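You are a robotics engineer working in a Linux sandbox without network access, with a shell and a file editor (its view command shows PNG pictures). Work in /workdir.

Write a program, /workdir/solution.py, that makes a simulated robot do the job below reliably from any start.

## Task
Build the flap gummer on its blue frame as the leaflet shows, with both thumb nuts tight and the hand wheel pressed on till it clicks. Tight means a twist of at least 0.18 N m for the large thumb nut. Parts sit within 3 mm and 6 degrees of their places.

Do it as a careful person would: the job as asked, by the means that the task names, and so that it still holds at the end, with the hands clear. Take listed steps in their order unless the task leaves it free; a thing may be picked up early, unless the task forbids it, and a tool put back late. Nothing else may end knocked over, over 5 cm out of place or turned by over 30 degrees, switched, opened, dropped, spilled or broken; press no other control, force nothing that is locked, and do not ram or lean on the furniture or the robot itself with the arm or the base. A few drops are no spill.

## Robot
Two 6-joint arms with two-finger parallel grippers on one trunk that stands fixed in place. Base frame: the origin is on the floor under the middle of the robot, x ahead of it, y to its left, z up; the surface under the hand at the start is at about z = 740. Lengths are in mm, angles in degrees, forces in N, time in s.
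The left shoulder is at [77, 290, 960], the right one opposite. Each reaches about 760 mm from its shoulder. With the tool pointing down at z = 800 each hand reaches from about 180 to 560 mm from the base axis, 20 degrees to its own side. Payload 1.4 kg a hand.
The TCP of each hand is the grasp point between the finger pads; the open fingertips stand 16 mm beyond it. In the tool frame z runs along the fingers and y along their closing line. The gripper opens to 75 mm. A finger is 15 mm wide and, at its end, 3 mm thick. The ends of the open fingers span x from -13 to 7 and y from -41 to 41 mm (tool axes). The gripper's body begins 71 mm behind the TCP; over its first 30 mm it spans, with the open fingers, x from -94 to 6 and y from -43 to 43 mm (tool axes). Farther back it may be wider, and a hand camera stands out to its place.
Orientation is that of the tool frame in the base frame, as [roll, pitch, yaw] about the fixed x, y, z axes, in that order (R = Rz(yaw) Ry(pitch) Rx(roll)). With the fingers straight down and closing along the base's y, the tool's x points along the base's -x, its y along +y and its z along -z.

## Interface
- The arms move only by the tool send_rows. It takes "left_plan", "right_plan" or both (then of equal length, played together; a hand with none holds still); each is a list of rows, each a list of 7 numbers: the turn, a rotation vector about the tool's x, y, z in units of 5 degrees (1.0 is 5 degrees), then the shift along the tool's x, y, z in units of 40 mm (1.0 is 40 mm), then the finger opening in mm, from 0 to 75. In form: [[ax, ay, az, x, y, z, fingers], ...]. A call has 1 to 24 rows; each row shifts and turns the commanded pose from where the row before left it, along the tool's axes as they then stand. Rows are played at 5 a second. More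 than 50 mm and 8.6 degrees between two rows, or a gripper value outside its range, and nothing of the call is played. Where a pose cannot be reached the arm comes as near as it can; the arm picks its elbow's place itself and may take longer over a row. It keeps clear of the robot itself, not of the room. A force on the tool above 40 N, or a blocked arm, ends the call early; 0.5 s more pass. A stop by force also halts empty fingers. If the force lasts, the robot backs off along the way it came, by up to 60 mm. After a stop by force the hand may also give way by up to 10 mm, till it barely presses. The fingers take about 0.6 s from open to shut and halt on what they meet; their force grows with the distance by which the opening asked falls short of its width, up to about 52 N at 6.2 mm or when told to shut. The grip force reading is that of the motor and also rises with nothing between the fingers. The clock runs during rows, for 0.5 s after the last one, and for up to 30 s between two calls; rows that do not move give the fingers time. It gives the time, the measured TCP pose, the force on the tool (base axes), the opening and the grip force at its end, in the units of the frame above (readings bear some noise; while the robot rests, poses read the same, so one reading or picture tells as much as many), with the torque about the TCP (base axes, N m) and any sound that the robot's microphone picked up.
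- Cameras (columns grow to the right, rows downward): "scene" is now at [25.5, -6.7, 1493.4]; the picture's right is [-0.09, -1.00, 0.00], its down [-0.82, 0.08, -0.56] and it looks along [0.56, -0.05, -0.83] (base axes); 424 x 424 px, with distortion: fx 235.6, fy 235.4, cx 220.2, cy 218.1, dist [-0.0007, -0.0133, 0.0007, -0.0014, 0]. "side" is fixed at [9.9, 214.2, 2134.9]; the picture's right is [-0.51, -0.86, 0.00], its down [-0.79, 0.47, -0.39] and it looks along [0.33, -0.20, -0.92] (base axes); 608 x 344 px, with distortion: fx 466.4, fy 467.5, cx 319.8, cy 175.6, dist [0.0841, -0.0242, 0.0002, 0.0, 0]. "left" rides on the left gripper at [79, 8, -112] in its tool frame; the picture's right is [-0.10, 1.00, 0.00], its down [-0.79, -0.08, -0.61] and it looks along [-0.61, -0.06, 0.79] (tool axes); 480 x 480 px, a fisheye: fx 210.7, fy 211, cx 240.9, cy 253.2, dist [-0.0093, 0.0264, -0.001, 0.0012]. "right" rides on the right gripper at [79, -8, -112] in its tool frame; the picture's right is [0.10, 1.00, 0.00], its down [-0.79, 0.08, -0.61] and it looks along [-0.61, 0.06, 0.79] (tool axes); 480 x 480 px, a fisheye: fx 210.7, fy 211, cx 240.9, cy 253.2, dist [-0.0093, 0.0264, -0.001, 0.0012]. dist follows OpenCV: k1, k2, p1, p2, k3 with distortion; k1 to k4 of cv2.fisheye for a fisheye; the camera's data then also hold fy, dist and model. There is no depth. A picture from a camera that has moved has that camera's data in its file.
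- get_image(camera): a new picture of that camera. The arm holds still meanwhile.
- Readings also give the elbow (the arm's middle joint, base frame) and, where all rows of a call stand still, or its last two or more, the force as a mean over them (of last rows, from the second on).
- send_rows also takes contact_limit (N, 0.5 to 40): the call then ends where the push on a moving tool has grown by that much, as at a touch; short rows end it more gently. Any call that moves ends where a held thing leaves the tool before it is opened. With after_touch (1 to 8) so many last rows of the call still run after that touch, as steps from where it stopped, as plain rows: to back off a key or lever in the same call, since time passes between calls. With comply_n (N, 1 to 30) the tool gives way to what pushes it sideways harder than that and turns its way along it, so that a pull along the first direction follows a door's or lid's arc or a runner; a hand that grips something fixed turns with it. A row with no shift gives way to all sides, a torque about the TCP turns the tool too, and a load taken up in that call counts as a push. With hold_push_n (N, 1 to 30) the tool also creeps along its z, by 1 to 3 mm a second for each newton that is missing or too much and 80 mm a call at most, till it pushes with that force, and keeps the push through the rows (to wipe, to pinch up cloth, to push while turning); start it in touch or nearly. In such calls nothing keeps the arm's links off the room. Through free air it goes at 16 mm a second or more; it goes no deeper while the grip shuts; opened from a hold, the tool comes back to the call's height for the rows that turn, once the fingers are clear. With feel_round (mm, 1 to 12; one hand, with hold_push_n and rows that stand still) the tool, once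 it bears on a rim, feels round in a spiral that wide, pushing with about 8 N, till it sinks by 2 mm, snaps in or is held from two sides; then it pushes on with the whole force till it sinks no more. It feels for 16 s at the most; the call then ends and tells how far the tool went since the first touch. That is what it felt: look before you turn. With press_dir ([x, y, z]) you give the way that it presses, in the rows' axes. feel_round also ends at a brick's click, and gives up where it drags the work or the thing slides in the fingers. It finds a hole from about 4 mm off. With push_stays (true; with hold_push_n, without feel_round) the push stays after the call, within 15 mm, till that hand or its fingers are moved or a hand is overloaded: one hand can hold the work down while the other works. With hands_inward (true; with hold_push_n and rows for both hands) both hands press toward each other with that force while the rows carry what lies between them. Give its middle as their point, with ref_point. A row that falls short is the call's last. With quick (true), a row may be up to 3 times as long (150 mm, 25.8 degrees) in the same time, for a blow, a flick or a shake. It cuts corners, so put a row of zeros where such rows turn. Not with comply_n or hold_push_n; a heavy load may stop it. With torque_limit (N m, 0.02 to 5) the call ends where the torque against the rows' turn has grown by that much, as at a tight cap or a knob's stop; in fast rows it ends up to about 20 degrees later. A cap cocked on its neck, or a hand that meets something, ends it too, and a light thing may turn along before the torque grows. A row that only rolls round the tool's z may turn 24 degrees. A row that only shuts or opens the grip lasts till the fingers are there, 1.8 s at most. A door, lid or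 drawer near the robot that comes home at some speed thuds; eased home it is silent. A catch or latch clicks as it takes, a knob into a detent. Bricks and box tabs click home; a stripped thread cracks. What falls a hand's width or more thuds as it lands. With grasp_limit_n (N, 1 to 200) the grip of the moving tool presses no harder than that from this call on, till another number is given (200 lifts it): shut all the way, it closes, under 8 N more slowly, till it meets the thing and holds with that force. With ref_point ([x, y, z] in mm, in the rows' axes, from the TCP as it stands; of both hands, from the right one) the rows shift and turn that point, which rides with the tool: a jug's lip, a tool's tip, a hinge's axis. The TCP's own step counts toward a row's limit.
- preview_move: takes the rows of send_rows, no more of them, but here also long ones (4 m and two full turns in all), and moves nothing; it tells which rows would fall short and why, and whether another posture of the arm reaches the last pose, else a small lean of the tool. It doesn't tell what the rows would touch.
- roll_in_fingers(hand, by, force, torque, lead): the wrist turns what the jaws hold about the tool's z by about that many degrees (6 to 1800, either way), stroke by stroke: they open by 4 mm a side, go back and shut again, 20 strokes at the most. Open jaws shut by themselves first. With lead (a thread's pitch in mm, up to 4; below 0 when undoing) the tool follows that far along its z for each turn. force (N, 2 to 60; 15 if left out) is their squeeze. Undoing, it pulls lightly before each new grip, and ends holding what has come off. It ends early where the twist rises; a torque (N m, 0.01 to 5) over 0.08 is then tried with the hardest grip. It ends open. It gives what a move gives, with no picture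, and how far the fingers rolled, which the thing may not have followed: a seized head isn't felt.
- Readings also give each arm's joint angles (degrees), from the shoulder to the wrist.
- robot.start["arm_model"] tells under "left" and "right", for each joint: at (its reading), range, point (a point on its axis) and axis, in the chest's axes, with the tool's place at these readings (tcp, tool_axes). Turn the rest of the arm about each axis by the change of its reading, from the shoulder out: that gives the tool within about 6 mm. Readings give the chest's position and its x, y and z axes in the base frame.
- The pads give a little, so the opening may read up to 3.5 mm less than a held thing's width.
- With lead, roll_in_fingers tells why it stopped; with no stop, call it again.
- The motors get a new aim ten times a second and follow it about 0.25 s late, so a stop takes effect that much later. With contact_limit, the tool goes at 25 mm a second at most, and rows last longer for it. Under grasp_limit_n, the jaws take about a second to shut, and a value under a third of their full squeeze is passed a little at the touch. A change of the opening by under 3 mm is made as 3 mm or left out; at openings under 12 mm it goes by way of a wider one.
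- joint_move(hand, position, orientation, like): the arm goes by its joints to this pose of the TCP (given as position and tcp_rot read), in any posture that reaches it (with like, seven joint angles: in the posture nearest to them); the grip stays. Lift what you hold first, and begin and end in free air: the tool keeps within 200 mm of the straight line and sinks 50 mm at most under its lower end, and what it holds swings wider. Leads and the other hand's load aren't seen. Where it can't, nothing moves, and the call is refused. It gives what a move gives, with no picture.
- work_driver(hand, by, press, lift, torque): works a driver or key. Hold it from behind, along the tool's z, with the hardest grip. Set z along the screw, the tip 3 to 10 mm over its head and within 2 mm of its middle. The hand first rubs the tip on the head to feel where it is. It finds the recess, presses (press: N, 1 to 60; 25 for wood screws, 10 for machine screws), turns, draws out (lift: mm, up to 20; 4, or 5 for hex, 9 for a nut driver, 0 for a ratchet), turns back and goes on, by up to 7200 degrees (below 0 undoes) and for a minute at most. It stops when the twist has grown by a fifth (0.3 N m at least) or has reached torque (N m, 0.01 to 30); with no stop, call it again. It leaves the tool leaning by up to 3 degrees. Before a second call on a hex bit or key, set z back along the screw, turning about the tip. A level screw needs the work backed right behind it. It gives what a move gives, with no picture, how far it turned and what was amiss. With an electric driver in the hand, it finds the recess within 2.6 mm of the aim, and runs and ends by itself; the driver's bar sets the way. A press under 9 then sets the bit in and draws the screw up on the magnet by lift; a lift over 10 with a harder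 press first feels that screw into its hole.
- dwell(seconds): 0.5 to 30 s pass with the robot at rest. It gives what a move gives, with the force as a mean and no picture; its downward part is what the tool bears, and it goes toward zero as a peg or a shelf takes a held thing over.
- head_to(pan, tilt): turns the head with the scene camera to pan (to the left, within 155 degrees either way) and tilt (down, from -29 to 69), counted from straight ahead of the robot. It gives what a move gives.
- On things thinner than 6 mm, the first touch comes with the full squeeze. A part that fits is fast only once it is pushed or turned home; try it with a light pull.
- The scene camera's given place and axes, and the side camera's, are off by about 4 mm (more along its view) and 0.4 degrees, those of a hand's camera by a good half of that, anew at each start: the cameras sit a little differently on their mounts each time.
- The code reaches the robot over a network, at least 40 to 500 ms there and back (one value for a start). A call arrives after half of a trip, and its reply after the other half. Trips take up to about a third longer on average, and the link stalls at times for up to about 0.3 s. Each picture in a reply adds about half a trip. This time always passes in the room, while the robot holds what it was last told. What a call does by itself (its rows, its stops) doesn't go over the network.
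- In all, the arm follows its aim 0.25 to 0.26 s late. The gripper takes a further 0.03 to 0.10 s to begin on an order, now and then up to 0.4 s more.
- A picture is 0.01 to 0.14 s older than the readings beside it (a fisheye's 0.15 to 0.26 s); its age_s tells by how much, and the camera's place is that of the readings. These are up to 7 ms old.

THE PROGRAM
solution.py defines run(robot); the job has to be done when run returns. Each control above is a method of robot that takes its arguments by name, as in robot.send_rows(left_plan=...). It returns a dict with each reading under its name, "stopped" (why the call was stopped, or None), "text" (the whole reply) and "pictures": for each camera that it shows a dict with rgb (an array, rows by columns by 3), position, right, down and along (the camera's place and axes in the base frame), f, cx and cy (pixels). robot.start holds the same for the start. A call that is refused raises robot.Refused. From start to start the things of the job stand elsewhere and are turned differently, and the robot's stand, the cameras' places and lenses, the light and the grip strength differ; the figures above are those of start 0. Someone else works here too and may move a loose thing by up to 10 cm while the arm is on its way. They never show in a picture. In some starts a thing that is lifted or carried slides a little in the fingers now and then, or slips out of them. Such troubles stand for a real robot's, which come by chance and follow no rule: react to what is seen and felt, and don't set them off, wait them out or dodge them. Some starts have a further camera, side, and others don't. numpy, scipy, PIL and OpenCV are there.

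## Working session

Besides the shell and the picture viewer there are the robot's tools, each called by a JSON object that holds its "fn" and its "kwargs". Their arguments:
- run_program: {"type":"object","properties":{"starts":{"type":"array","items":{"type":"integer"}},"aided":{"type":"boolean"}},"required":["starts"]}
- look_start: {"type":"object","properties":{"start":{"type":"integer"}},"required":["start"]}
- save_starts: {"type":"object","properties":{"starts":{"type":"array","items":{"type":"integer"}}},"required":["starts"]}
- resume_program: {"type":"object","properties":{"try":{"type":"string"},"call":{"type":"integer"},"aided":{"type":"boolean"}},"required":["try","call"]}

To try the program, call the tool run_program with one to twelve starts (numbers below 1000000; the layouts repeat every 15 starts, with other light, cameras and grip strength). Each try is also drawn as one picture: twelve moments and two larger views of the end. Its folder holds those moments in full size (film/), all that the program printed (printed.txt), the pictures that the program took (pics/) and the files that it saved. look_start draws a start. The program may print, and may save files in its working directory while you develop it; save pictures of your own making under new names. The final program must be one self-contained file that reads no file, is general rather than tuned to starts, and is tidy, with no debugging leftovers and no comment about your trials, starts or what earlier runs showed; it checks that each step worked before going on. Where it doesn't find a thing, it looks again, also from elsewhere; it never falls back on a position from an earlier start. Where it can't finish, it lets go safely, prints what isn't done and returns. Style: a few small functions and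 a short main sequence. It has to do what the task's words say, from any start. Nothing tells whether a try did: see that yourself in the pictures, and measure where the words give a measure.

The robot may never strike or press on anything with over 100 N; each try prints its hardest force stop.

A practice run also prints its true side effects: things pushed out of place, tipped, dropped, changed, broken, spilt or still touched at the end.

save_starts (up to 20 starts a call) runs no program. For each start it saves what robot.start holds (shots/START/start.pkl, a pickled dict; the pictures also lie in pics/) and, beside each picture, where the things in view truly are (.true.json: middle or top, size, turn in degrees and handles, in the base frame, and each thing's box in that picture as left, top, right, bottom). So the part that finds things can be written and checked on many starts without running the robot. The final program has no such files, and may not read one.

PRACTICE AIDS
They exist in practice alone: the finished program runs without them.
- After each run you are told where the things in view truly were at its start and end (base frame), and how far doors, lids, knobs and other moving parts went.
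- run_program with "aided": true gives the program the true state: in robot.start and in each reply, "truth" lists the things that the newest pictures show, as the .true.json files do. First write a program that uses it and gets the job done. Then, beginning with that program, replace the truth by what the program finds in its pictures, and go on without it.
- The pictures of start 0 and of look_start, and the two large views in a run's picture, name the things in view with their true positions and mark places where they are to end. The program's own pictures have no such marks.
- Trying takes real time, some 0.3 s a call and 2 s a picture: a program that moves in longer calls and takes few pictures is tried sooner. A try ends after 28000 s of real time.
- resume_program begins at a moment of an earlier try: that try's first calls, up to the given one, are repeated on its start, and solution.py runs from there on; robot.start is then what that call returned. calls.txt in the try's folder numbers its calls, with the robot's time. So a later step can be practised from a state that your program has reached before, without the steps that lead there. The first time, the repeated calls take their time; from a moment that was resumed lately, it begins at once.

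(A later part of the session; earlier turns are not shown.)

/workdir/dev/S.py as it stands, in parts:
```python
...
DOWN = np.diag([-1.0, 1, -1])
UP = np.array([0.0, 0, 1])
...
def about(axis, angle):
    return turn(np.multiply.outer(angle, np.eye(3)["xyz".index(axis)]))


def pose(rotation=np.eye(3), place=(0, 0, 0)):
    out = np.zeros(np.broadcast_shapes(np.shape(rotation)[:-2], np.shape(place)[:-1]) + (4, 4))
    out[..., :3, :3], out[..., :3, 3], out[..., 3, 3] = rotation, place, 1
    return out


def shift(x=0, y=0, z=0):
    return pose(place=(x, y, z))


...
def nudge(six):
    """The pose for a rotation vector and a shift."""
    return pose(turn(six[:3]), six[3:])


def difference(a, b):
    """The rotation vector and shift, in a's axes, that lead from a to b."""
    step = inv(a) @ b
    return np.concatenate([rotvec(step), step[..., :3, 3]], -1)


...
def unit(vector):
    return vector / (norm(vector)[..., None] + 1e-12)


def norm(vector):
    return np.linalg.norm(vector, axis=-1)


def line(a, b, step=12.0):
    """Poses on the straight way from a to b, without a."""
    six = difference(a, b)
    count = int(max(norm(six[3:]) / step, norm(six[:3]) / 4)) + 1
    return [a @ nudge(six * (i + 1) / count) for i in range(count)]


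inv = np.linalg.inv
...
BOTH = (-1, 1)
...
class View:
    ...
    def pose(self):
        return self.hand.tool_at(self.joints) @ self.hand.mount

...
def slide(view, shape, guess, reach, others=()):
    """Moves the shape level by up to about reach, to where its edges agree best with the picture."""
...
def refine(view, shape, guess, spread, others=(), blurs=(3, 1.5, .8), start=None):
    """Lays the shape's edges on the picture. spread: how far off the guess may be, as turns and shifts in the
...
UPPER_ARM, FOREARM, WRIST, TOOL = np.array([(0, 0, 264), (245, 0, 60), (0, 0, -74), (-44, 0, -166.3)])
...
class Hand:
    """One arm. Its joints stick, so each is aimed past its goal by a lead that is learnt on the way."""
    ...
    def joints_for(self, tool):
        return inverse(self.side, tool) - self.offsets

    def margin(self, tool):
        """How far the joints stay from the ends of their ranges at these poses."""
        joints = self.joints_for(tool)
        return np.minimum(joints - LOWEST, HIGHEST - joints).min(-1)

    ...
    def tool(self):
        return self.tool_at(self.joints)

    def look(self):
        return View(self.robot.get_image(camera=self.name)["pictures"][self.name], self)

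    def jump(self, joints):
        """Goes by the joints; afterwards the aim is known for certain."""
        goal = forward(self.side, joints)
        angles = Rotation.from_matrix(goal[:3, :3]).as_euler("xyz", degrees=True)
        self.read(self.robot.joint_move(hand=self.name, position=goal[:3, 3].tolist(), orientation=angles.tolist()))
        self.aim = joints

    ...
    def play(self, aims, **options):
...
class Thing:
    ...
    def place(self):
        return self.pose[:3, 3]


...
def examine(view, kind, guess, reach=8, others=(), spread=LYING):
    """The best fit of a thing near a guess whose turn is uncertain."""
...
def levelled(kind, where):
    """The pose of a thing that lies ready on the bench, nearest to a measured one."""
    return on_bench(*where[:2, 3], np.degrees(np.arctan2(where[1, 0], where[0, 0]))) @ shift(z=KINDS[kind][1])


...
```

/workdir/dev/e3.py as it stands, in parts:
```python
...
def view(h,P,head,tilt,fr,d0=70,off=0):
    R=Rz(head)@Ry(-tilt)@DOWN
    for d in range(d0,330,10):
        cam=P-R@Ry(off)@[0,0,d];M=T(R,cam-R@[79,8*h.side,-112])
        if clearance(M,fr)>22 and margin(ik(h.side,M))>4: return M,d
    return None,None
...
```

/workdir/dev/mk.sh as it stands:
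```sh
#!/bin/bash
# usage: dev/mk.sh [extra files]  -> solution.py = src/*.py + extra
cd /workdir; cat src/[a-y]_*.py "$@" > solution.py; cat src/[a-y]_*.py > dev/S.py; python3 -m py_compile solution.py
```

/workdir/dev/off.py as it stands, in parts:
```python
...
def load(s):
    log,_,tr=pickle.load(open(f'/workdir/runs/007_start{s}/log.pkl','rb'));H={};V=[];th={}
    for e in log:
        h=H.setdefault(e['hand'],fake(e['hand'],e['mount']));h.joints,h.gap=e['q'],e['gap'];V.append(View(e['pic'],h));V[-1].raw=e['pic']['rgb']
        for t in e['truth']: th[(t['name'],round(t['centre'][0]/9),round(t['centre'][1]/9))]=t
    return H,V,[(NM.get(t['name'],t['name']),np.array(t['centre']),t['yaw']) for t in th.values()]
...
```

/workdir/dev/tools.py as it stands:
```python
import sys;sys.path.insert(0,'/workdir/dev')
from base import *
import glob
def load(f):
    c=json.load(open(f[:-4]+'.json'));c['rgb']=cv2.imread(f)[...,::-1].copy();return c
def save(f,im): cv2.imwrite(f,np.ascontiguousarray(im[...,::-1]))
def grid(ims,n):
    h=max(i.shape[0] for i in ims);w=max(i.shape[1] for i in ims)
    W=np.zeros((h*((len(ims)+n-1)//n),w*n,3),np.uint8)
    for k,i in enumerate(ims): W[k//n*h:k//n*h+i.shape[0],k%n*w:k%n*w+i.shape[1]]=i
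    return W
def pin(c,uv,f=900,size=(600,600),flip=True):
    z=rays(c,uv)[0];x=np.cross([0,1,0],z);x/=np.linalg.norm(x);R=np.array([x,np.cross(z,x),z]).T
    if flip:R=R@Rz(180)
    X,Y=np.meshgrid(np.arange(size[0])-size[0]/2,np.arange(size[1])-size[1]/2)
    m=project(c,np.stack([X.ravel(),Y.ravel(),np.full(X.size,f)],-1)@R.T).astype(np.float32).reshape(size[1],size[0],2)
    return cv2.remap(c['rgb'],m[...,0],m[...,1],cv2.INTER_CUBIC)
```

```bash
cd /workdir && cat > /tmp/a.py <<'E'
from off import *
for s in (15,17,19,29):
    H,V,th=load(s);V=V[:22];hs=list(H.values())
    things,cal=pickle.load(open(f'/workdir/data/world{s}.pkl','rb'))
    print(s)
    for k,p in things:
        d=min([(norm((x[1]-p[:3,3])[:2]),x) for x in th if x[0]==k],key=lambda a:a[0],default=None)
        if d: print('  %-13s'%k,d[1][1],(p[:2,3]-d[1][1][:2]).round(1), 'dr L %.1f R %.1f'%tuple(norm(p[:2,3]-[60,y])-norm(d[1][1][:2]-[60,y]) for y in(300,-300)))
E
./py /tmp/a.py
```

```text
15
  frame         [578.  39. 809.] [-4.7  5.7] dr L -6.8 R -0.8
  buffer        [ 468. -199.  745.] [-2.5  5.7] dr L -6.1 R -1.0
  fence         [400. -94. 748.] [-2.2  6. ] dr L -5.9 R 1.3
  fence         [ 565. -443.  748.] [-6.1  5.2] dr L -7.7 R -7.2
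  table         [ 669. -313.  757.] [-1.1  4. ] dr L -3.6 R -1.2
  buffer        [ 697. -424.  745.] [-4.5  4.6] dr L -6.5 R -5.3
  block         [ 482. -116.  756.] [-3.2  4.6] dr L -5.5 R -1.0
  block         [ 544. -161.  756.] [-2.1  6. ] dr L -5.6 R -0.3
  block         [441.   4. 756.] [-4.  6.] dr L -6.8 R 0.7
  cap           [ 661. -180.  744.] [-2.6  5.7] dr L -5.6 R -1.4
  cap           [ 517. -348.  744.] [-3.3  4.6] dr L -5.6 R -3.7
  block         [706.  -4. 756.] [-8.6  9.2] dr L -11.7 R -3.9
  red roller    [702. 327. 766.] [-5.4  8. ] dr L -5.0 R 1.8
  wiper         [389. 338. 751.] [9.1 5.1] dr L 9.6 R 8.7
  trough        [490. 264. 751.] [-10.7   6.7] dr L -11.2 R -1.1
  brass roller  [628. 358. 766.] [ 6.2 30.9] dr L 10.1 R 27.6
17
  frame         [ 538. -224.  809.] [-12.7 -12.3] dr L 0.7 R -14.4
  buffer        [435. -80. 745.] [-15.6  -7.1] dr L -5.6 R -17.1
  fence         [ 469. -532.  748.] [-25.  -12.6] dr L 0.8 R -14.9
  fence         [ 585. -361.  748.] [-23.5 -15.1] dr L -2.3 R -21.3
  buffer        [435. -80. 745.] [-12.5  -3.4] dr L -6.2 R -12.4
  wiper         [310. 136. 751.] [-20.1  -1.3] dr L -15.8 R -10.8
  table         [ 562. -493.  757.] [-25.3 -12.8] dr L -2.3 R -18.6
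  block         [376. -70. 756.] [-13.4  -2.7] dr L -6.5 R -12.3
  cap           [ 372. -560.  744.] [-26.6  -9.7] dr L 0.4 R -13.5
  red roller    [586.  55. 766.] [-12.5  -9.1] dr L -7.3 R -15.5
  block         [376. -70. 756.] [-17.   -6.4] dr L -5.9 R -17.5
  block         [ 326. -319.  756.] [-23.5  -6.1] dr L -3.3 R -22.9
  cap           [ 372. -560.  744.] [-164.1  582.2] dr L -600.1 R -51.6
  block         [ 467. -463.  756.] [-23.9 -10.4] dr L -1.7 R -17.9
  brass roller  [506.  45. 766.] [-13.9   1.7] dr L -12.9 R -9.8
  trough        [389.  50. 751.] [36.2 -9.9] dr L 35.0 R 18.7
19
  frame         [ 538. -131.  809.] [-15.7  -8.4] dr L -5.8 R -17.6
  buffer        [356.  44. 745.] [-10.4  -3.4] dr L -5.5 R -9.4
  fence         [ 561. -302.  748.] [-14.4  -9.7] dr L -1.5 R -14.2
  buffer        [ 629. -282.  745.] [-14.7 -11.4] dr L -1.9 R -14.9
  fence         [ 361. -584.  748.] [-19.7  -5.7] dr L -0.8 R -10.1
  table         [ 567. -422.  757.] [-18.   -9.8] dr L -2.0 R -15.0
  cap           [ 528. -579.  744.] [-19.  -10.7] dr L 0.8 R -10.5
  block         [357. -68. 756.] [-12.   -5.2] dr L -3.3 R -12.7
  block         [ 320. -253.  756.] [-17.   -3.8] dr L -3.6 R -17.4
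  block         [ 377. -129.  756.] [-15.2  -6.8] dr L -3.3 R -16.6
  block         [ 371. -236.  756.] [-14.3  -6.7] dr L -1.2 R -15.3
  cap           [ 292. -524.  744.] [-21.2  -5.5] dr L -0.2 R -10.9
  red roller    [561. 123. 766.] [-6.9 -7.8] dr L -3.8 R -10.3
  wiper         [364. 232. 751.] [-12.7  -5.9] dr L -11.0 R -11.3
  brass roller  [481. 129. 766.] [-6.7  4.3] dr L -7.8 R -1.6
  trough        [758. 140. 751.] [-559.7 -647.3] dr L 102.9 R -576.0
29
  frame         [ 494. -136.  809.] [-16.6  -3.7] dr L -8.9 R -16.9
  fence         [304. -99. 748.] [-14.5  -7.8] dr L -0.6 R -16.1
  fence         [ 537. -486.  748.] [-21.9  -6.4] dr L -5.6 R -17.9
  buffer        [ 512. -608.  745.] [-22.2  -5.1] dr L -5.1 R -15.2
  table         [ 514. -362.  757.] [-20.2  -4.9] dr L -7.2 R -19.3
  red roller    [579. 184. 766.] [-6.9 -5.4] dr L -5.5 R -8.7
  wiper         [305. 149. 751.] [-28.    1.4] dr L -24.3 R -11.5
  buffer        [ 640. -540.  745.] [-22.6  -6.7] dr L -7.1 R -18.1
  block         [ 345. -196.  756.] [-16.2  -1.4] dr L -6.6 R -15.7
  block         [633. -40. 756.] [-12.9  -6. ] dr L -7.9 R -14.2
  block         [ 664. -247.  756.] [-15.9  -6.3] dr L -7.4 R -16.4
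  trough        [402.  72. 751.] [-10.7  -5.1] dr L -5.9 R -11.0
  cap           [ 412. -320.  744.] [-285.  1080.8] dr L -247.3 R 710.3
  block         [ 296. -274.  756.] [-10.  -17.6] dr L 12.7 R -11.2
  cap           [ 624. -383.  744.] [-20.5  -6.3] dr L -8.0 R -19.3
  brass roller  [499. 188. 766.] [-8.6  5.7] dr L -9.7 R -1.4
```

{"fn": "save_starts", "kwargs": {"starts": [17,19,29]}}

```text
shots/17: start.pkl, pics/000_scene.true.json, pics/000_right.true.json, pics/000_left.true.json, pics/000_side.true.json
shots/19: start.pkl, pics/000_scene.true.json, pics/000_right.true.json, pics/000_left.true.json, pics/000_side.true.json
shots/29: start.pkl, pics/000_scene.true.json, pics/000_right.true.json, pics/000_left.true.json, pics/000_side.true.json
```

```bash
cd /workdir && cat > /tmp/a.py <<'E'
from off import *
for s in (0,2,4,14,17,19,29):
    st=pickle.load(open(f'shots/{s}/start.pkl','rb'))
    class R: start=st
    print(s,st['chest position'],np.array(st['chest axes']).ravel()[[1,2,5]],end=' ')
    for n in('left','right'):
        h=Hand(R,n);print((h.tool[:3,3]-st[n+'_position']).round(1),np.array(st['arm_model'][n]['joints'][0]['point']) if isinstance(st['arm_model'][n],dict) and 'joints' in st['arm_model'][n] else '',end=' ')
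    print(st['pictures']['scene']['position'])
E
./py /tmp/a.py
```

```text
0 [0.1, 0.0, 960.2] [0. 0. 0.] [ 0.1 -0.1 -0. ]  [ 0. -0.  0.]  [  25.5   -6.7 1493.4]
2 [-0.1, -0.2, 960.0] [0. 0. 0.] [-0.   0.1 -0.3]  [-0.  0.  0.]  [  15.1  -25.2 1487.3]
4 [0.3, -0.1, 960.0] [0. 0. 0.] [ 0. -0.  0.]  [ 0.  0. -0.]  [  20.4  -16.3 1489.7]
14 [0.0, 0.2, 960.1] [0. 0. 0.] [0. 0. 0.]  [-0.  0.  0.]  [  18.2  -18.9 1488.1]
17 [-0.1, -0.0, 960.2] [0. 0. 0.] [0. 0. 0.]  [0. 0. 0.]  [  13.1  -23.6 1485. ]
19 [0.0, 0.2, 960.0] [0. 0. 0.] [ 0. -0.  0.]  [-0.  0.  0.]  [  14.   -13.3 1483.1]
29 [0.0, -0.1, 960.0] [0. 0. 0.] [-0.  0. -0.]  [-0.  0.  0.]  [  18.2  -18.4 1488.1]
```

```bash
cd /workdir && cat > dev/t_truecal2.py <<'E'
from off import *
import sys
for s in map(int,sys.argv[1:]):
    H,V,th=load(s);V=V[:22];hs=list(H.values())
    things,cal=pickle.load(open(f'/workdir/data/world{s}.pkl','rb'))
    for h,(o,m) in zip(hs,cal): h.offsets,h.mount=o,m
    things=[Thing(k,p) for k,p in things];F=[]
    for t in things:
        if t.kind not in('frame','block','fence','table','cap','buffer'): continue
        d=min([(norm((x[1]-t.place)[:2]),x) for x in th if x[0]==t.kind],key=lambda a:a[0],default=(99,))
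        if d[0]>45: continue
        for v in V:
            if norm(v.pose[:3,3]-t.place)>420: continue
            try:
                w,_=slide(v,t.shape,t.pose,10,[] if t.kind=='frame' else things[:1]);f=refine(v,t.shape,w,[2,2,3,8,8,8],[] if t.kind=='frame' else things[:1],(4,3,1.5,.8))
            except Trouble: continue
            if f.share>.5: F.append((f,d[1][1][:2]-(t.pose[:3,:3]@[0,.85,0])[:2]*(t.kind=='frame'),t,np.linalg.cholesky(inv(inv(f.certainty/4+1e-4*np.eye(6))+np.diag(np.square([.4,.4,.4,1.5,1.5,1.5])))).T))
    for mode in('common','each','mount'):
        def res(x):
            for h,o,(_,m),k in zip(hs,x[:12].reshape(2,6),cal,(0,1)): h.offsets=o;h.mount=m@nudge(x[12+6*k:18+6*k]) if mode=='mount' else m
            r=[]
            for f,c,t,W in F:
                k=6*(f.view.hand.side<0 and mode=='each')
                p=(nudge(x[12+k:18+k]*[.1,.1,1,10,10,10]) if mode!='mount' else np.eye(4))@f.pose;T=pose(t.pose[:3,:3],[*c,t.place[2]]);T=T@pose(about('z',difference(T,p)[2]))
                r.append(W@difference(p,T))
            return np.r_[np.concatenate(r),x/2]
        o0=np.r_[cal[0][0],cal[1][0],np.zeros(12)];r=least_squares(res,o0,loss='soft_l1');res(r.x)
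        print(s,mode,r.x[:12].round(1),r.x[12:].round(1),'rms',np.std(r.fun).round(2))
E
time ./py dev/t_truecal2.py 15 17 19 29 26
```

```text
15 common [ 0.2  1.1  1.7 -1.   0.1 -2.5  0.1  1.2  1.4 -1.8  1.8 -2.3] [-0.8 -5.5 -0.2  1.1 -0.7  1.1  0.   0.   0.   0.   0.   0. ] rms 0.63
15 each [-0.2  0.8  1.4 -0.9  0.2 -2.4 -0.1  0.8  1.5 -1.7  1.9 -2.3] [ 1.  -1.6 -0.5  0.6  0.3  1.1 -1.5 -2.2  0.1  0.5 -0.9  1.1] rms 0.61
15 mount [-0.   0.7 -1.3  1.5 -0.1 -2.  -0.6  0.1  0.3 -0.3  1.4 -2. ] [ 0.3 -0.3  0.6  0.4  0.8 -1.4  0.1  0.1  0.5  0.5  3.1 -4. ] rms 0.68
17 common [-2.3  0.7  3.9 -3.1  1.8  1.9 -1.8  1.3  4.1  0.4  1.   0.4] [-1.  -4.3  1.8  2.  -0.5  1.9  0.   0.   0.   0.   0.   0. ] rms 0.74
17 each [-0.1  0.7  4.3 -3.8  1.9  2.  -0.4  1.1  3.8  0.8  1.   0.4] [ 0.4 -0.3 -0.2  0.1 -0.2  2.3 -1.  -4.   0.4  2.7 -0.4  1.7] rms 0.73
17 mount [-0.1 -0.5  0.1  1.   1.   1.  -0.6  3.5 -3.9  4.5  0.3  0.3] [ 0.4  0.7 -0.5 -0.1 -1.1 -3.5  1.1  1.2 -0.3  0.3  3.7 -4.8] rms 2.78
19 common [-2.3  1.3  1.  -1.4  1.8 -2.4 -0.6  1.1  2.5  0.5 -1.2 -1.3] [-0.5 -7.1  1.   2.1  0.   1.1  0.   0.   0.   0.   0.   0. ] rms 0.71
19 each [-0.6  1.3  2.1 -2.9  1.9 -2.3 -0.2  0.8  2.   1.2 -1.2 -1.3] [ 1.1 -1.3 -0.8  0.4  0.4  2.  -0.7 -6.5  0.6  2.3  0.   0.8] rms 0.7
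19 mount [-0.6  1.3 -2.   1.2  1.6 -2.1  0.1  2.6 -3.4  3.5 -1.2 -1. ] [-0.3  0.2  0.4  0.6  0.9 -6.5  0.6  0.4  0.   0.5  1.2 -4.4] rms 2.02
29 common [-1.1 -1.   1.   1.  -1.  -1.7 -1.3 -0.3  0.2  4.4 -0.7 -2. ] [-0.3 -1.2  1.5  1.3 -0.3 -0.3  0.   0.   0.   0.   0.   0. ] rms 0.74
29 each [ 0.1 -0.1  1.   0.2 -0.8 -1.4 -0.2 -0.6  0.   4.8 -0.7 -2. ] [ 0.9 -1.3 -0.1  0.5  0.5  0.2 -0.7  0.1  0.4  1.7 -0.2 -0.5] rms 0.73
29 mount [ 0.2 -0.7  1.1  0.3 -1.  -1.7  0.3  2.7 -3.7  4.3 -1.4 -2.2] [ 0.2  0.7  0.   0.8 -0.8 -0.4  0.7  0.5  0.2  0.8  0.7 -3.3] rms 1.84
26 common [-1.2  0.8  4.1 -3.3  1.7  0.9 -0.6  1.3  3.4 -1.5  1.9 -0.1] [-0.3 -4.8  0.4  1.7 -0.4  1.9  0.   0.   0.   0.   0.   0. ] rms 0.8
26 each [-0.4  1.2  4.3 -4.1  1.7  0.9 -0.4  0.9  2.9 -0.8  2.  -0. ] [ 1.2 -1.  -0.8  0.7  0.4  2.5 -0.3 -4.   0.2  1.7 -0.4  1.5] rms 0.79
26 mount [-0.6  0.3 -0.6  1.   1.5  0.2 -0.7  2.  -2.   1.9  1.4  0.2] [ 0.5  0.7 -0.3  0.2  0.5 -1.7  0.5  0.6  0.3 -0.   3.1 -6.3] rms 1.32
real	0m44.786s
user	0m44.272s
sys	0m0.068s
```

```bash
cd /workdir && cat > dev/t_truecal3.py <<'E'
from off import *
import sys,os
def data(s):
    fn=f'/workdir/data/pinned{s}.pkl'
    if os.path.exists(fn): return pickle.load(open(fn,'rb'))
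    H,V,th=load(s);V=V[:22];hs=list(H.values())
    things,cal=pickle.load(open(f'/workdir/data/world{s}.pkl','rb'))
    for h,(o,m) in zip(hs,cal): h.offsets,h.mount=o,m
    things=[Thing(k,p) for k,p in things];F=[]
    for t in things:
        if t.kind not in('frame','block','fence','table','cap','buffer'): continue
        d=min([(norm((x[1]-t.place)[:2]),x) for x in th if x[0]==t.kind],key=lambda a:a[0],default=(99,))
        if d[0]>45: continue
        for v in V:
            if norm(v.pose[:3,3]-t.place)>420: continue
            try:
                w,_=slide(v,t.shape,t.pose,10,[] if t.kind=='frame' else things[:1]);f=refine(v,t.shape,w,[2,2,3,8,8,8],[] if t.kind=='frame' else things[:1],(4,3,1.5,.8))
            except Trouble: continue
            if f.share>.5: F.append((v.hand.side,v.joints,v.hand.mount,f.in_camera,np.r_[d[1][1][:2]-(t.pose[:3,:3]@[0,.85,0])[:2]*(t.kind=='frame'),t.place[2]],np.linalg.cholesky(inv(inv(f.certainty/4+1e-4*np.eye(6))+np.diag(np.square([.3,.3,.3,1,1,1])))).T,t.kind))
    pickle.dump(F,open(fn,'wb'));return F
def fk(side,q,L):
    R=about('z',q[:,0]);p=np.array([60,300*side,960])+L[:3]+R@[20+L[3],0,0];P=[p]
    for k,link in enumerate((UPPER_ARM*(1+L[4]/264),FOREARM*(1+L[5]/250),WRIST*(1+L[6]/74))):
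        R=R@about('y',q[:,1+k]);p=p+R@link;P.append(p)
    R=R@about('x',q[:,4])@about('z',q[:,5]);P.append(p+R@(TOOL*.5))
    return pose(R@DOWN,p+R@TOOL),P
if __name__=='__main__':
  for s in map(int,sys.argv[1:]):
    F=[f for f in data(s) if f[0]==(1 if s==24 else -1)];side=F[0][0];q,M,C,c,W=(np.array([f[k] for f in F]) for k in range(1,6))
    _,P=fk(side,q,np.zeros(7));u=np.c_[np.cos(np.radians(q[:,0])),np.sin(np.radians(q[:,0])),0*q[:,0]];v=np.cross(UP,u)
    lev=np.c_[((P[2]-P[0])*u).sum(1)/400,((P[2]-P[1])*u).sum(1)/250,((P[4]-P[2])*u).sum(1)/100,((P[4]-P[3])*v).sum(1)/100]
    names=dict(base=range(6,9),link=range(9,13),sag=range(13,17),gain=range(17,23),mrot=range(23,26),mpos=range(26,29),z=[8],x=[6],xy=[6,7])
    for mode in('','z','x','xy','base','link','sag','gain','mrot mpos','base mrot mpos','sag gain','base link sag gain mrot mpos'):
        idx=[*range(6),*[i for m in mode.split() for i in names[m]]]
        def res(y):
            x=np.zeros(29);x[idx]=y;qq=q+x[:6]+(q-q.mean(0))*x[17:23]/50;qq[:,1:5]+=lev*x[13:17]
            p=fk(side,qq,x[6:13]*5)[0]@M@nudge(x[23:29])@C;T=pose(about('z',np.degrees(np.arctan2(p[:,1,0],p[:,0,0]))),c)
            return np.r_[np.einsum('ijk,ik->ij',W,difference(p,T)).ravel(),y/3]
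        r=least_squares(res,np.zeros(len(idx)),loss='soft_l1');print(s,'%-12s'%mode[:12],'cost %.0f'%r.cost,r.x.round(1))
E
time ./py dev/t_truecal3.py 17 19 15
```

```text
17              cost 740 [-0.3  3.3 -4.2  5.7  1.2  0.6]
17 z            cost 717 [-0.4  6.1  2.  -3.1  1.1  0.7  8.9]
17 x            cost 108 [-0.2 -0.8  1.8  4.2  1.   0.5  4.9]
17 xy           cost 101 [-0.  -0.6  1.6  4.3  1.1  0.5  4.9 -0.4]
17 base         cost 95 [ 0.   0.5  4.3  0.6  1.1  0.5  4.9 -0.4  3.7]
17 link         cost 687 [-0.4  3.1  3.2 -1.   1.   0.7  3.9  3.9 -2.7 -2. ]
17 sag          cost 697 [-0.5  8.4 -3.9  5.9  1.4  1.2 -5.3 -1.3  1.4 -3.2]
17 gain         cost 135 [-0.5  4.1 -5.1  6.2  1.2  0.5 -2.5 -3.7 -0.7 -1.9 -1.5 -1.1]
17 mrot mpos    cost 641 [-0.5  3.5 -3.7  4.3  0.2  0.8  1.1  1.   0.2 -0.2  4.7 -5.7]
17 base mrot mp cost 53 [-0.2 -0.7 -0.1  6.   1.1  0.   4.8 -0.4 -2.6 -0.1  0.3 -0.6  0.3  4.3 -6. ]
17 sag gain     cost 119 [-0.5  2.  -3.3  4.   1.2  0.6  2.6 -2.   7.3 -0.2 -2.5 -1.7  3.9  6.6 -1.5 -0.8]
17 base link sa cost 43 [-0.1  0.4 -1.1  5.2  1.   0.2  5.1 -0.4 -2.4 -1.5  0.7  0.1 -0.1 -0.6 -0.1  2.1 -2.4  0.2 -0.6 -0.2  1.4  1.1 -0.5  0.5  0.3 -0.4  0.2  0.1 -2.7]
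19              cost 487 [ 0.2  2.1 -2.9  3.9 -0.8 -1. ]
19 z            cost 477 [ 0.2  3.6  1.  -1.3 -0.9 -1.   5.3]
19 x            cost 102 [ 0.5 -0.7  1.2  3.  -1.1 -1.3  3.6]
19 xy           cost 96 [ 0.4 -0.7  1.2  3.  -1.2 -1.3  3.6  0.3]
19 base         cost 95 [ 0.4 -0.2  2.6  1.2 -1.2 -1.3  3.5  0.3  1.8]
19 link         cost 460 [ 0.3  2.1  1.6 -0.5 -1.  -1.   3.5  1.8 -2.8 -1.8]
19 sag          cost 463 [ 0.2  4.4 -2.8  3.9 -0.7 -0.8 -2.7 -0.4  1.  -2. ]
19 gain         cost 137 [ 0.3  3.  -4.2  4.8 -1.  -1.  -1.7 -3.  -0.7 -1.  -0.9  0.3]
19 mrot mpos    cost 403 [ 0.1  2.6 -3.3  3.5 -1.2 -0.8  0.7  0.3  0.2  0.4  1.8 -4.8]
19 base mrot mp cost 61 [ 0.3 -0.7 -0.8  4.8 -1.1 -1.1  3.4  0.3 -2.6  0.  -0.1 -0.1  0.5  3.1 -4.9]
19 sag gain     cost 129 [ 0.3  2.  -4.4  4.  -1.  -1.   1.1  0.3  2.6  1.6 -1.6 -1.8  1.3  2.  -1.5  0.2]
19 base link sa cost 44 [ 0.5  0.3 -1.   3.7 -1.2 -1.   4.   0.2 -2.2 -2.1  0.3  0.5 -0.7 -0.5 -0.5  1.9 -2.   0.4 -0.1  0.1  1.6  1.3 -0.4  0.8 -0.2  0.2  0.3 -0.5 -1.5]
15              cost 107 [-0.7 -0.4  0.2  0.3  1.8 -2.4]
15 z            cost 100 [-0.7  0.7  3.2 -3.8  1.8 -2.4  4. ]
15 x            cost 94 [-0.5 -0.9  1.  -0.1  1.7 -2.5  0.6]
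15 xy           cost 67 [ 0.1 -0.3  0.   0.6  1.9 -2.3  0.7 -1.4]
15 base         cost 61 [ 0.1  0.7  2.2 -2.5  1.8 -2.3  0.6 -1.4  3.1]
15 link         cost 88 [-0.6  1.1  0.4 -1.4  1.7 -2.3 -2.3  1.4  1.2 -1. ]
15 sag          cost 83 [-0.6  0.4  1.3  0.4  1.8 -2.2 -0.9 -1.4  0.7 -1.3]
15 gain         cost 72 [-0.6 -0.3 -0.1  0.6  1.7 -2.3 -0.  -0.1  0.2 -0.8 -0.9 -0.3]
15 mrot mpos    cost 67 [-0.6  0.1  0.6 -0.7  1.4 -1.9  0.2  0.1  0.5  0.6  4.  -4.3]
15 base mrot mp cost 36 [-0.   0.2 -0.7  0.8  1.9 -2.4  0.4 -1.4 -0.6  0.1  0.  -0.2  1.   2.2 -3.9]
15 sag gain     cost 62 [-0.6 -1.  -0.  -1.4  1.6 -2.2  0.7 -0.   5.7  0.5  0.   2.6  4.2  5.7 -1.1 -0.1]
15 base link sa cost 27 [ 0.1  0.6 -1.4  1.9  1.8 -2.2  0.8 -1.4 -1.6 -1.4 -0.1  0.5 -0.9 -0.2 -1.3  1.1 -0.9  0.1 -0.1  0.1  0.9  0.3  0.   0.4 -0.1  0.   0.9 -1.8  0.3]
real	0m6.517s
user	0m6.416s
sys	0m0.092s
```

```bash
cd /workdir
cat > dev/xlib.py <<'E'

import pickle,os
np.set_printoptions(precision=2,suppress=True,linewidth=200)
START=int(os.getcwd().split('start')[-1])
SAG,SL=np.array([0,-.3,-.18,0,0,0]),np.array([.39,1.7,.78,1.2,1.1,.88])
def park(h): h.jump(np.array([60*h.side,-25,15,-10,0,0.]))
def world(robot):
    H=[Hand(robot,n) for n in('left','right')]
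    things,cal=pickle.load(open(f'/workdir/data/world{START}.pkl','rb'))
    for h,(o,m) in zip(H,cal): h.offsets,h.mount=o,m
    return H,[Thing(k,p) for k,p in things]
def follow(h,poses,hold=2,**o):
    Q=h.joints_for(np.array(poses));d=np.diff(np.vstack([h.joints,Q]),axis=0)
    A=Q+SAG+SL*np.clip(d/.1,-1,1);h.play([*A,*[A[-1]]*hold],**o)
def say(h,tag=''):
    r=h.reply;print(tag,'t',r['time'],'p',h.tool[:3,3].round(1),'aim-q',(h.aim-h.joints).round(1),'F',r[h.name+'_force'],'T',r[h.name+'_wrist_torque'],'w',h.gap,r[h.name+'_grip_force'],r['stopped'],r.get('sound',''))
E
cat > dev/x2.py <<'E'
def drag(robot):
    H,T=world(robot);h=H[0 if START==24 else 1];F=T[0]
    for k in H: park(k)
    sh=np.array([60,300*h.side,0]);best=None
    for s in BOTH:
        for flip in(0,180):
            for t in(0,10,20):
                G=F.pose@shift(90*s,-4.6,104)@pose(about('z',90+flip)@about('y',-t)@DOWN);m=min(h.margin(G),15)-t/5
                if best is None or m>best[0]: best=(m,G)
    G=best[1];print(best[0],h.joints_for(G));h.opening=40
    up=shift(z=100)@G
    if h.margin(up)<0: up=shift(-20,0,90)@G
    q=h.joints_for(up);h.play([q]*3);follow(h,[up]);v=h.look()
    f=examine(v,'frame',F.pose,15,spread=np.array([2,2,5,10,10,10]));print('fit',f.share,difference(F.pose,f.pose))
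    G=levelled('frame',f.pose)@inv(F.pose)@G
    follow(h,line(h.tool,G));follow(h,[G]);say(h,'at');print(G[:3,3]);h.look()
    h.opening=0;h.play([h.joints+SAG]*6);say(h,'shut');h.look();G=h.tool
    for z in(10,20,30,45,60):
        q=h.joints_for(shift(z=z)@G)+SAG;h.play([q]*4);say(h,'lift%d'%z)
        if h.tool[2,3]>G[2,3]+8: break
    h.look();follow(h,[G]);h.play([h.joints+SAG]*3);say(h,'down')
    way=unit((sh-G[:3,3])*[1,1,0])
    for d in range(15,170,15):
        q=h.joints_for(shift(*way*d)@G)+SAG;h.play([q]*4);say(h,'pull%d'%d)
        if norm(h.tool[:3,3]-G[:3,3])>60: break
    h.look();h.play([h.joints+SAG]*3);G=h.tool
    for a in(10,20,30,45):
        q=h.joints_for(G@pose(about('z',a*-np.sign(h.joints[5] if a==10 else s6))))+SAG;s6=h.joints[5] if a==10 else s6;h.play([q]*4);say(h,'turn%d'%a)
    h.play([h.joints+SAG]*3);h.opening=40;h.play([h.joints+SAG]*5);follow(h,line(h.tool,shift(z=90)@h.tool));h.look();park(h)
def stairs(robot):
    H,T=world(robot);h=H[1];log=[]
    for k in H: park(k)
    G=pose(about('z',30)@DOWN,[430,-150,930]);q0=h.joints_for(G);h.play([q0]*3)
    if START==15:
        h.play([q0-3]*4)
        for s,d in((1,np.arange(-2.5,2.6,.15)),(-1,np.arange(2.5,-2.6,-.15))):
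            for x in d:
                h.play([q0+x*np.array([.5,1.3,.8,1,1,1])]*2);log.append((h.aim,h.joints));print((h.joints-q0).round(2),(h.aim-h.joints).round(2))
    if START==16:
        for sg in(1,-1):
          for n in(1,3,6,12):
            for k in range(3):
                h.play([q0-sg*(SL+1.5)]*3);a=h.aim;h.play([*np.linspace(a+2*sg*SL,q0+sg*SL,n+1)[1:],*[q0+sg*SL]*2]);q1=h.joints;h.play([q0]*2)
                print(sg,n,(q1-q0).round(2),(h.joints-q1).round(2))
    if START==19:
        for step,rows in((5,1),(5,2),(3,1),(10,2),(10,4)):
            follow(h,[shift(z=15)@G]);follow(h,line(h.tool,G));at=G
            for k in range(7):
                at=shift(z=-step)@at;q=h.joints_for(at);lead=h.aim-h.joints
                way=h.joints_for(shift(z=-5)@at)-q;free=np.abs(way)<.05
                lead=np.where(free,SAG+SL*np.clip((q-h.joints)/.1,-1,1),lead)
                h.play([*np.linspace(h.aim,q+lead,rows+1)[1:],q+lead]);print(step,rows,(h.tool[:3,3]-at[:3,3]).round(1),(h.joints-q).round(2),(h.aim-h.joints).round(2))
def run(robot):
    (drag if START in(24,29,17) else stairs)(robot)
E
dev/mk.sh dev/xlib.py dev/x2.py
```

```text
(no output)
```

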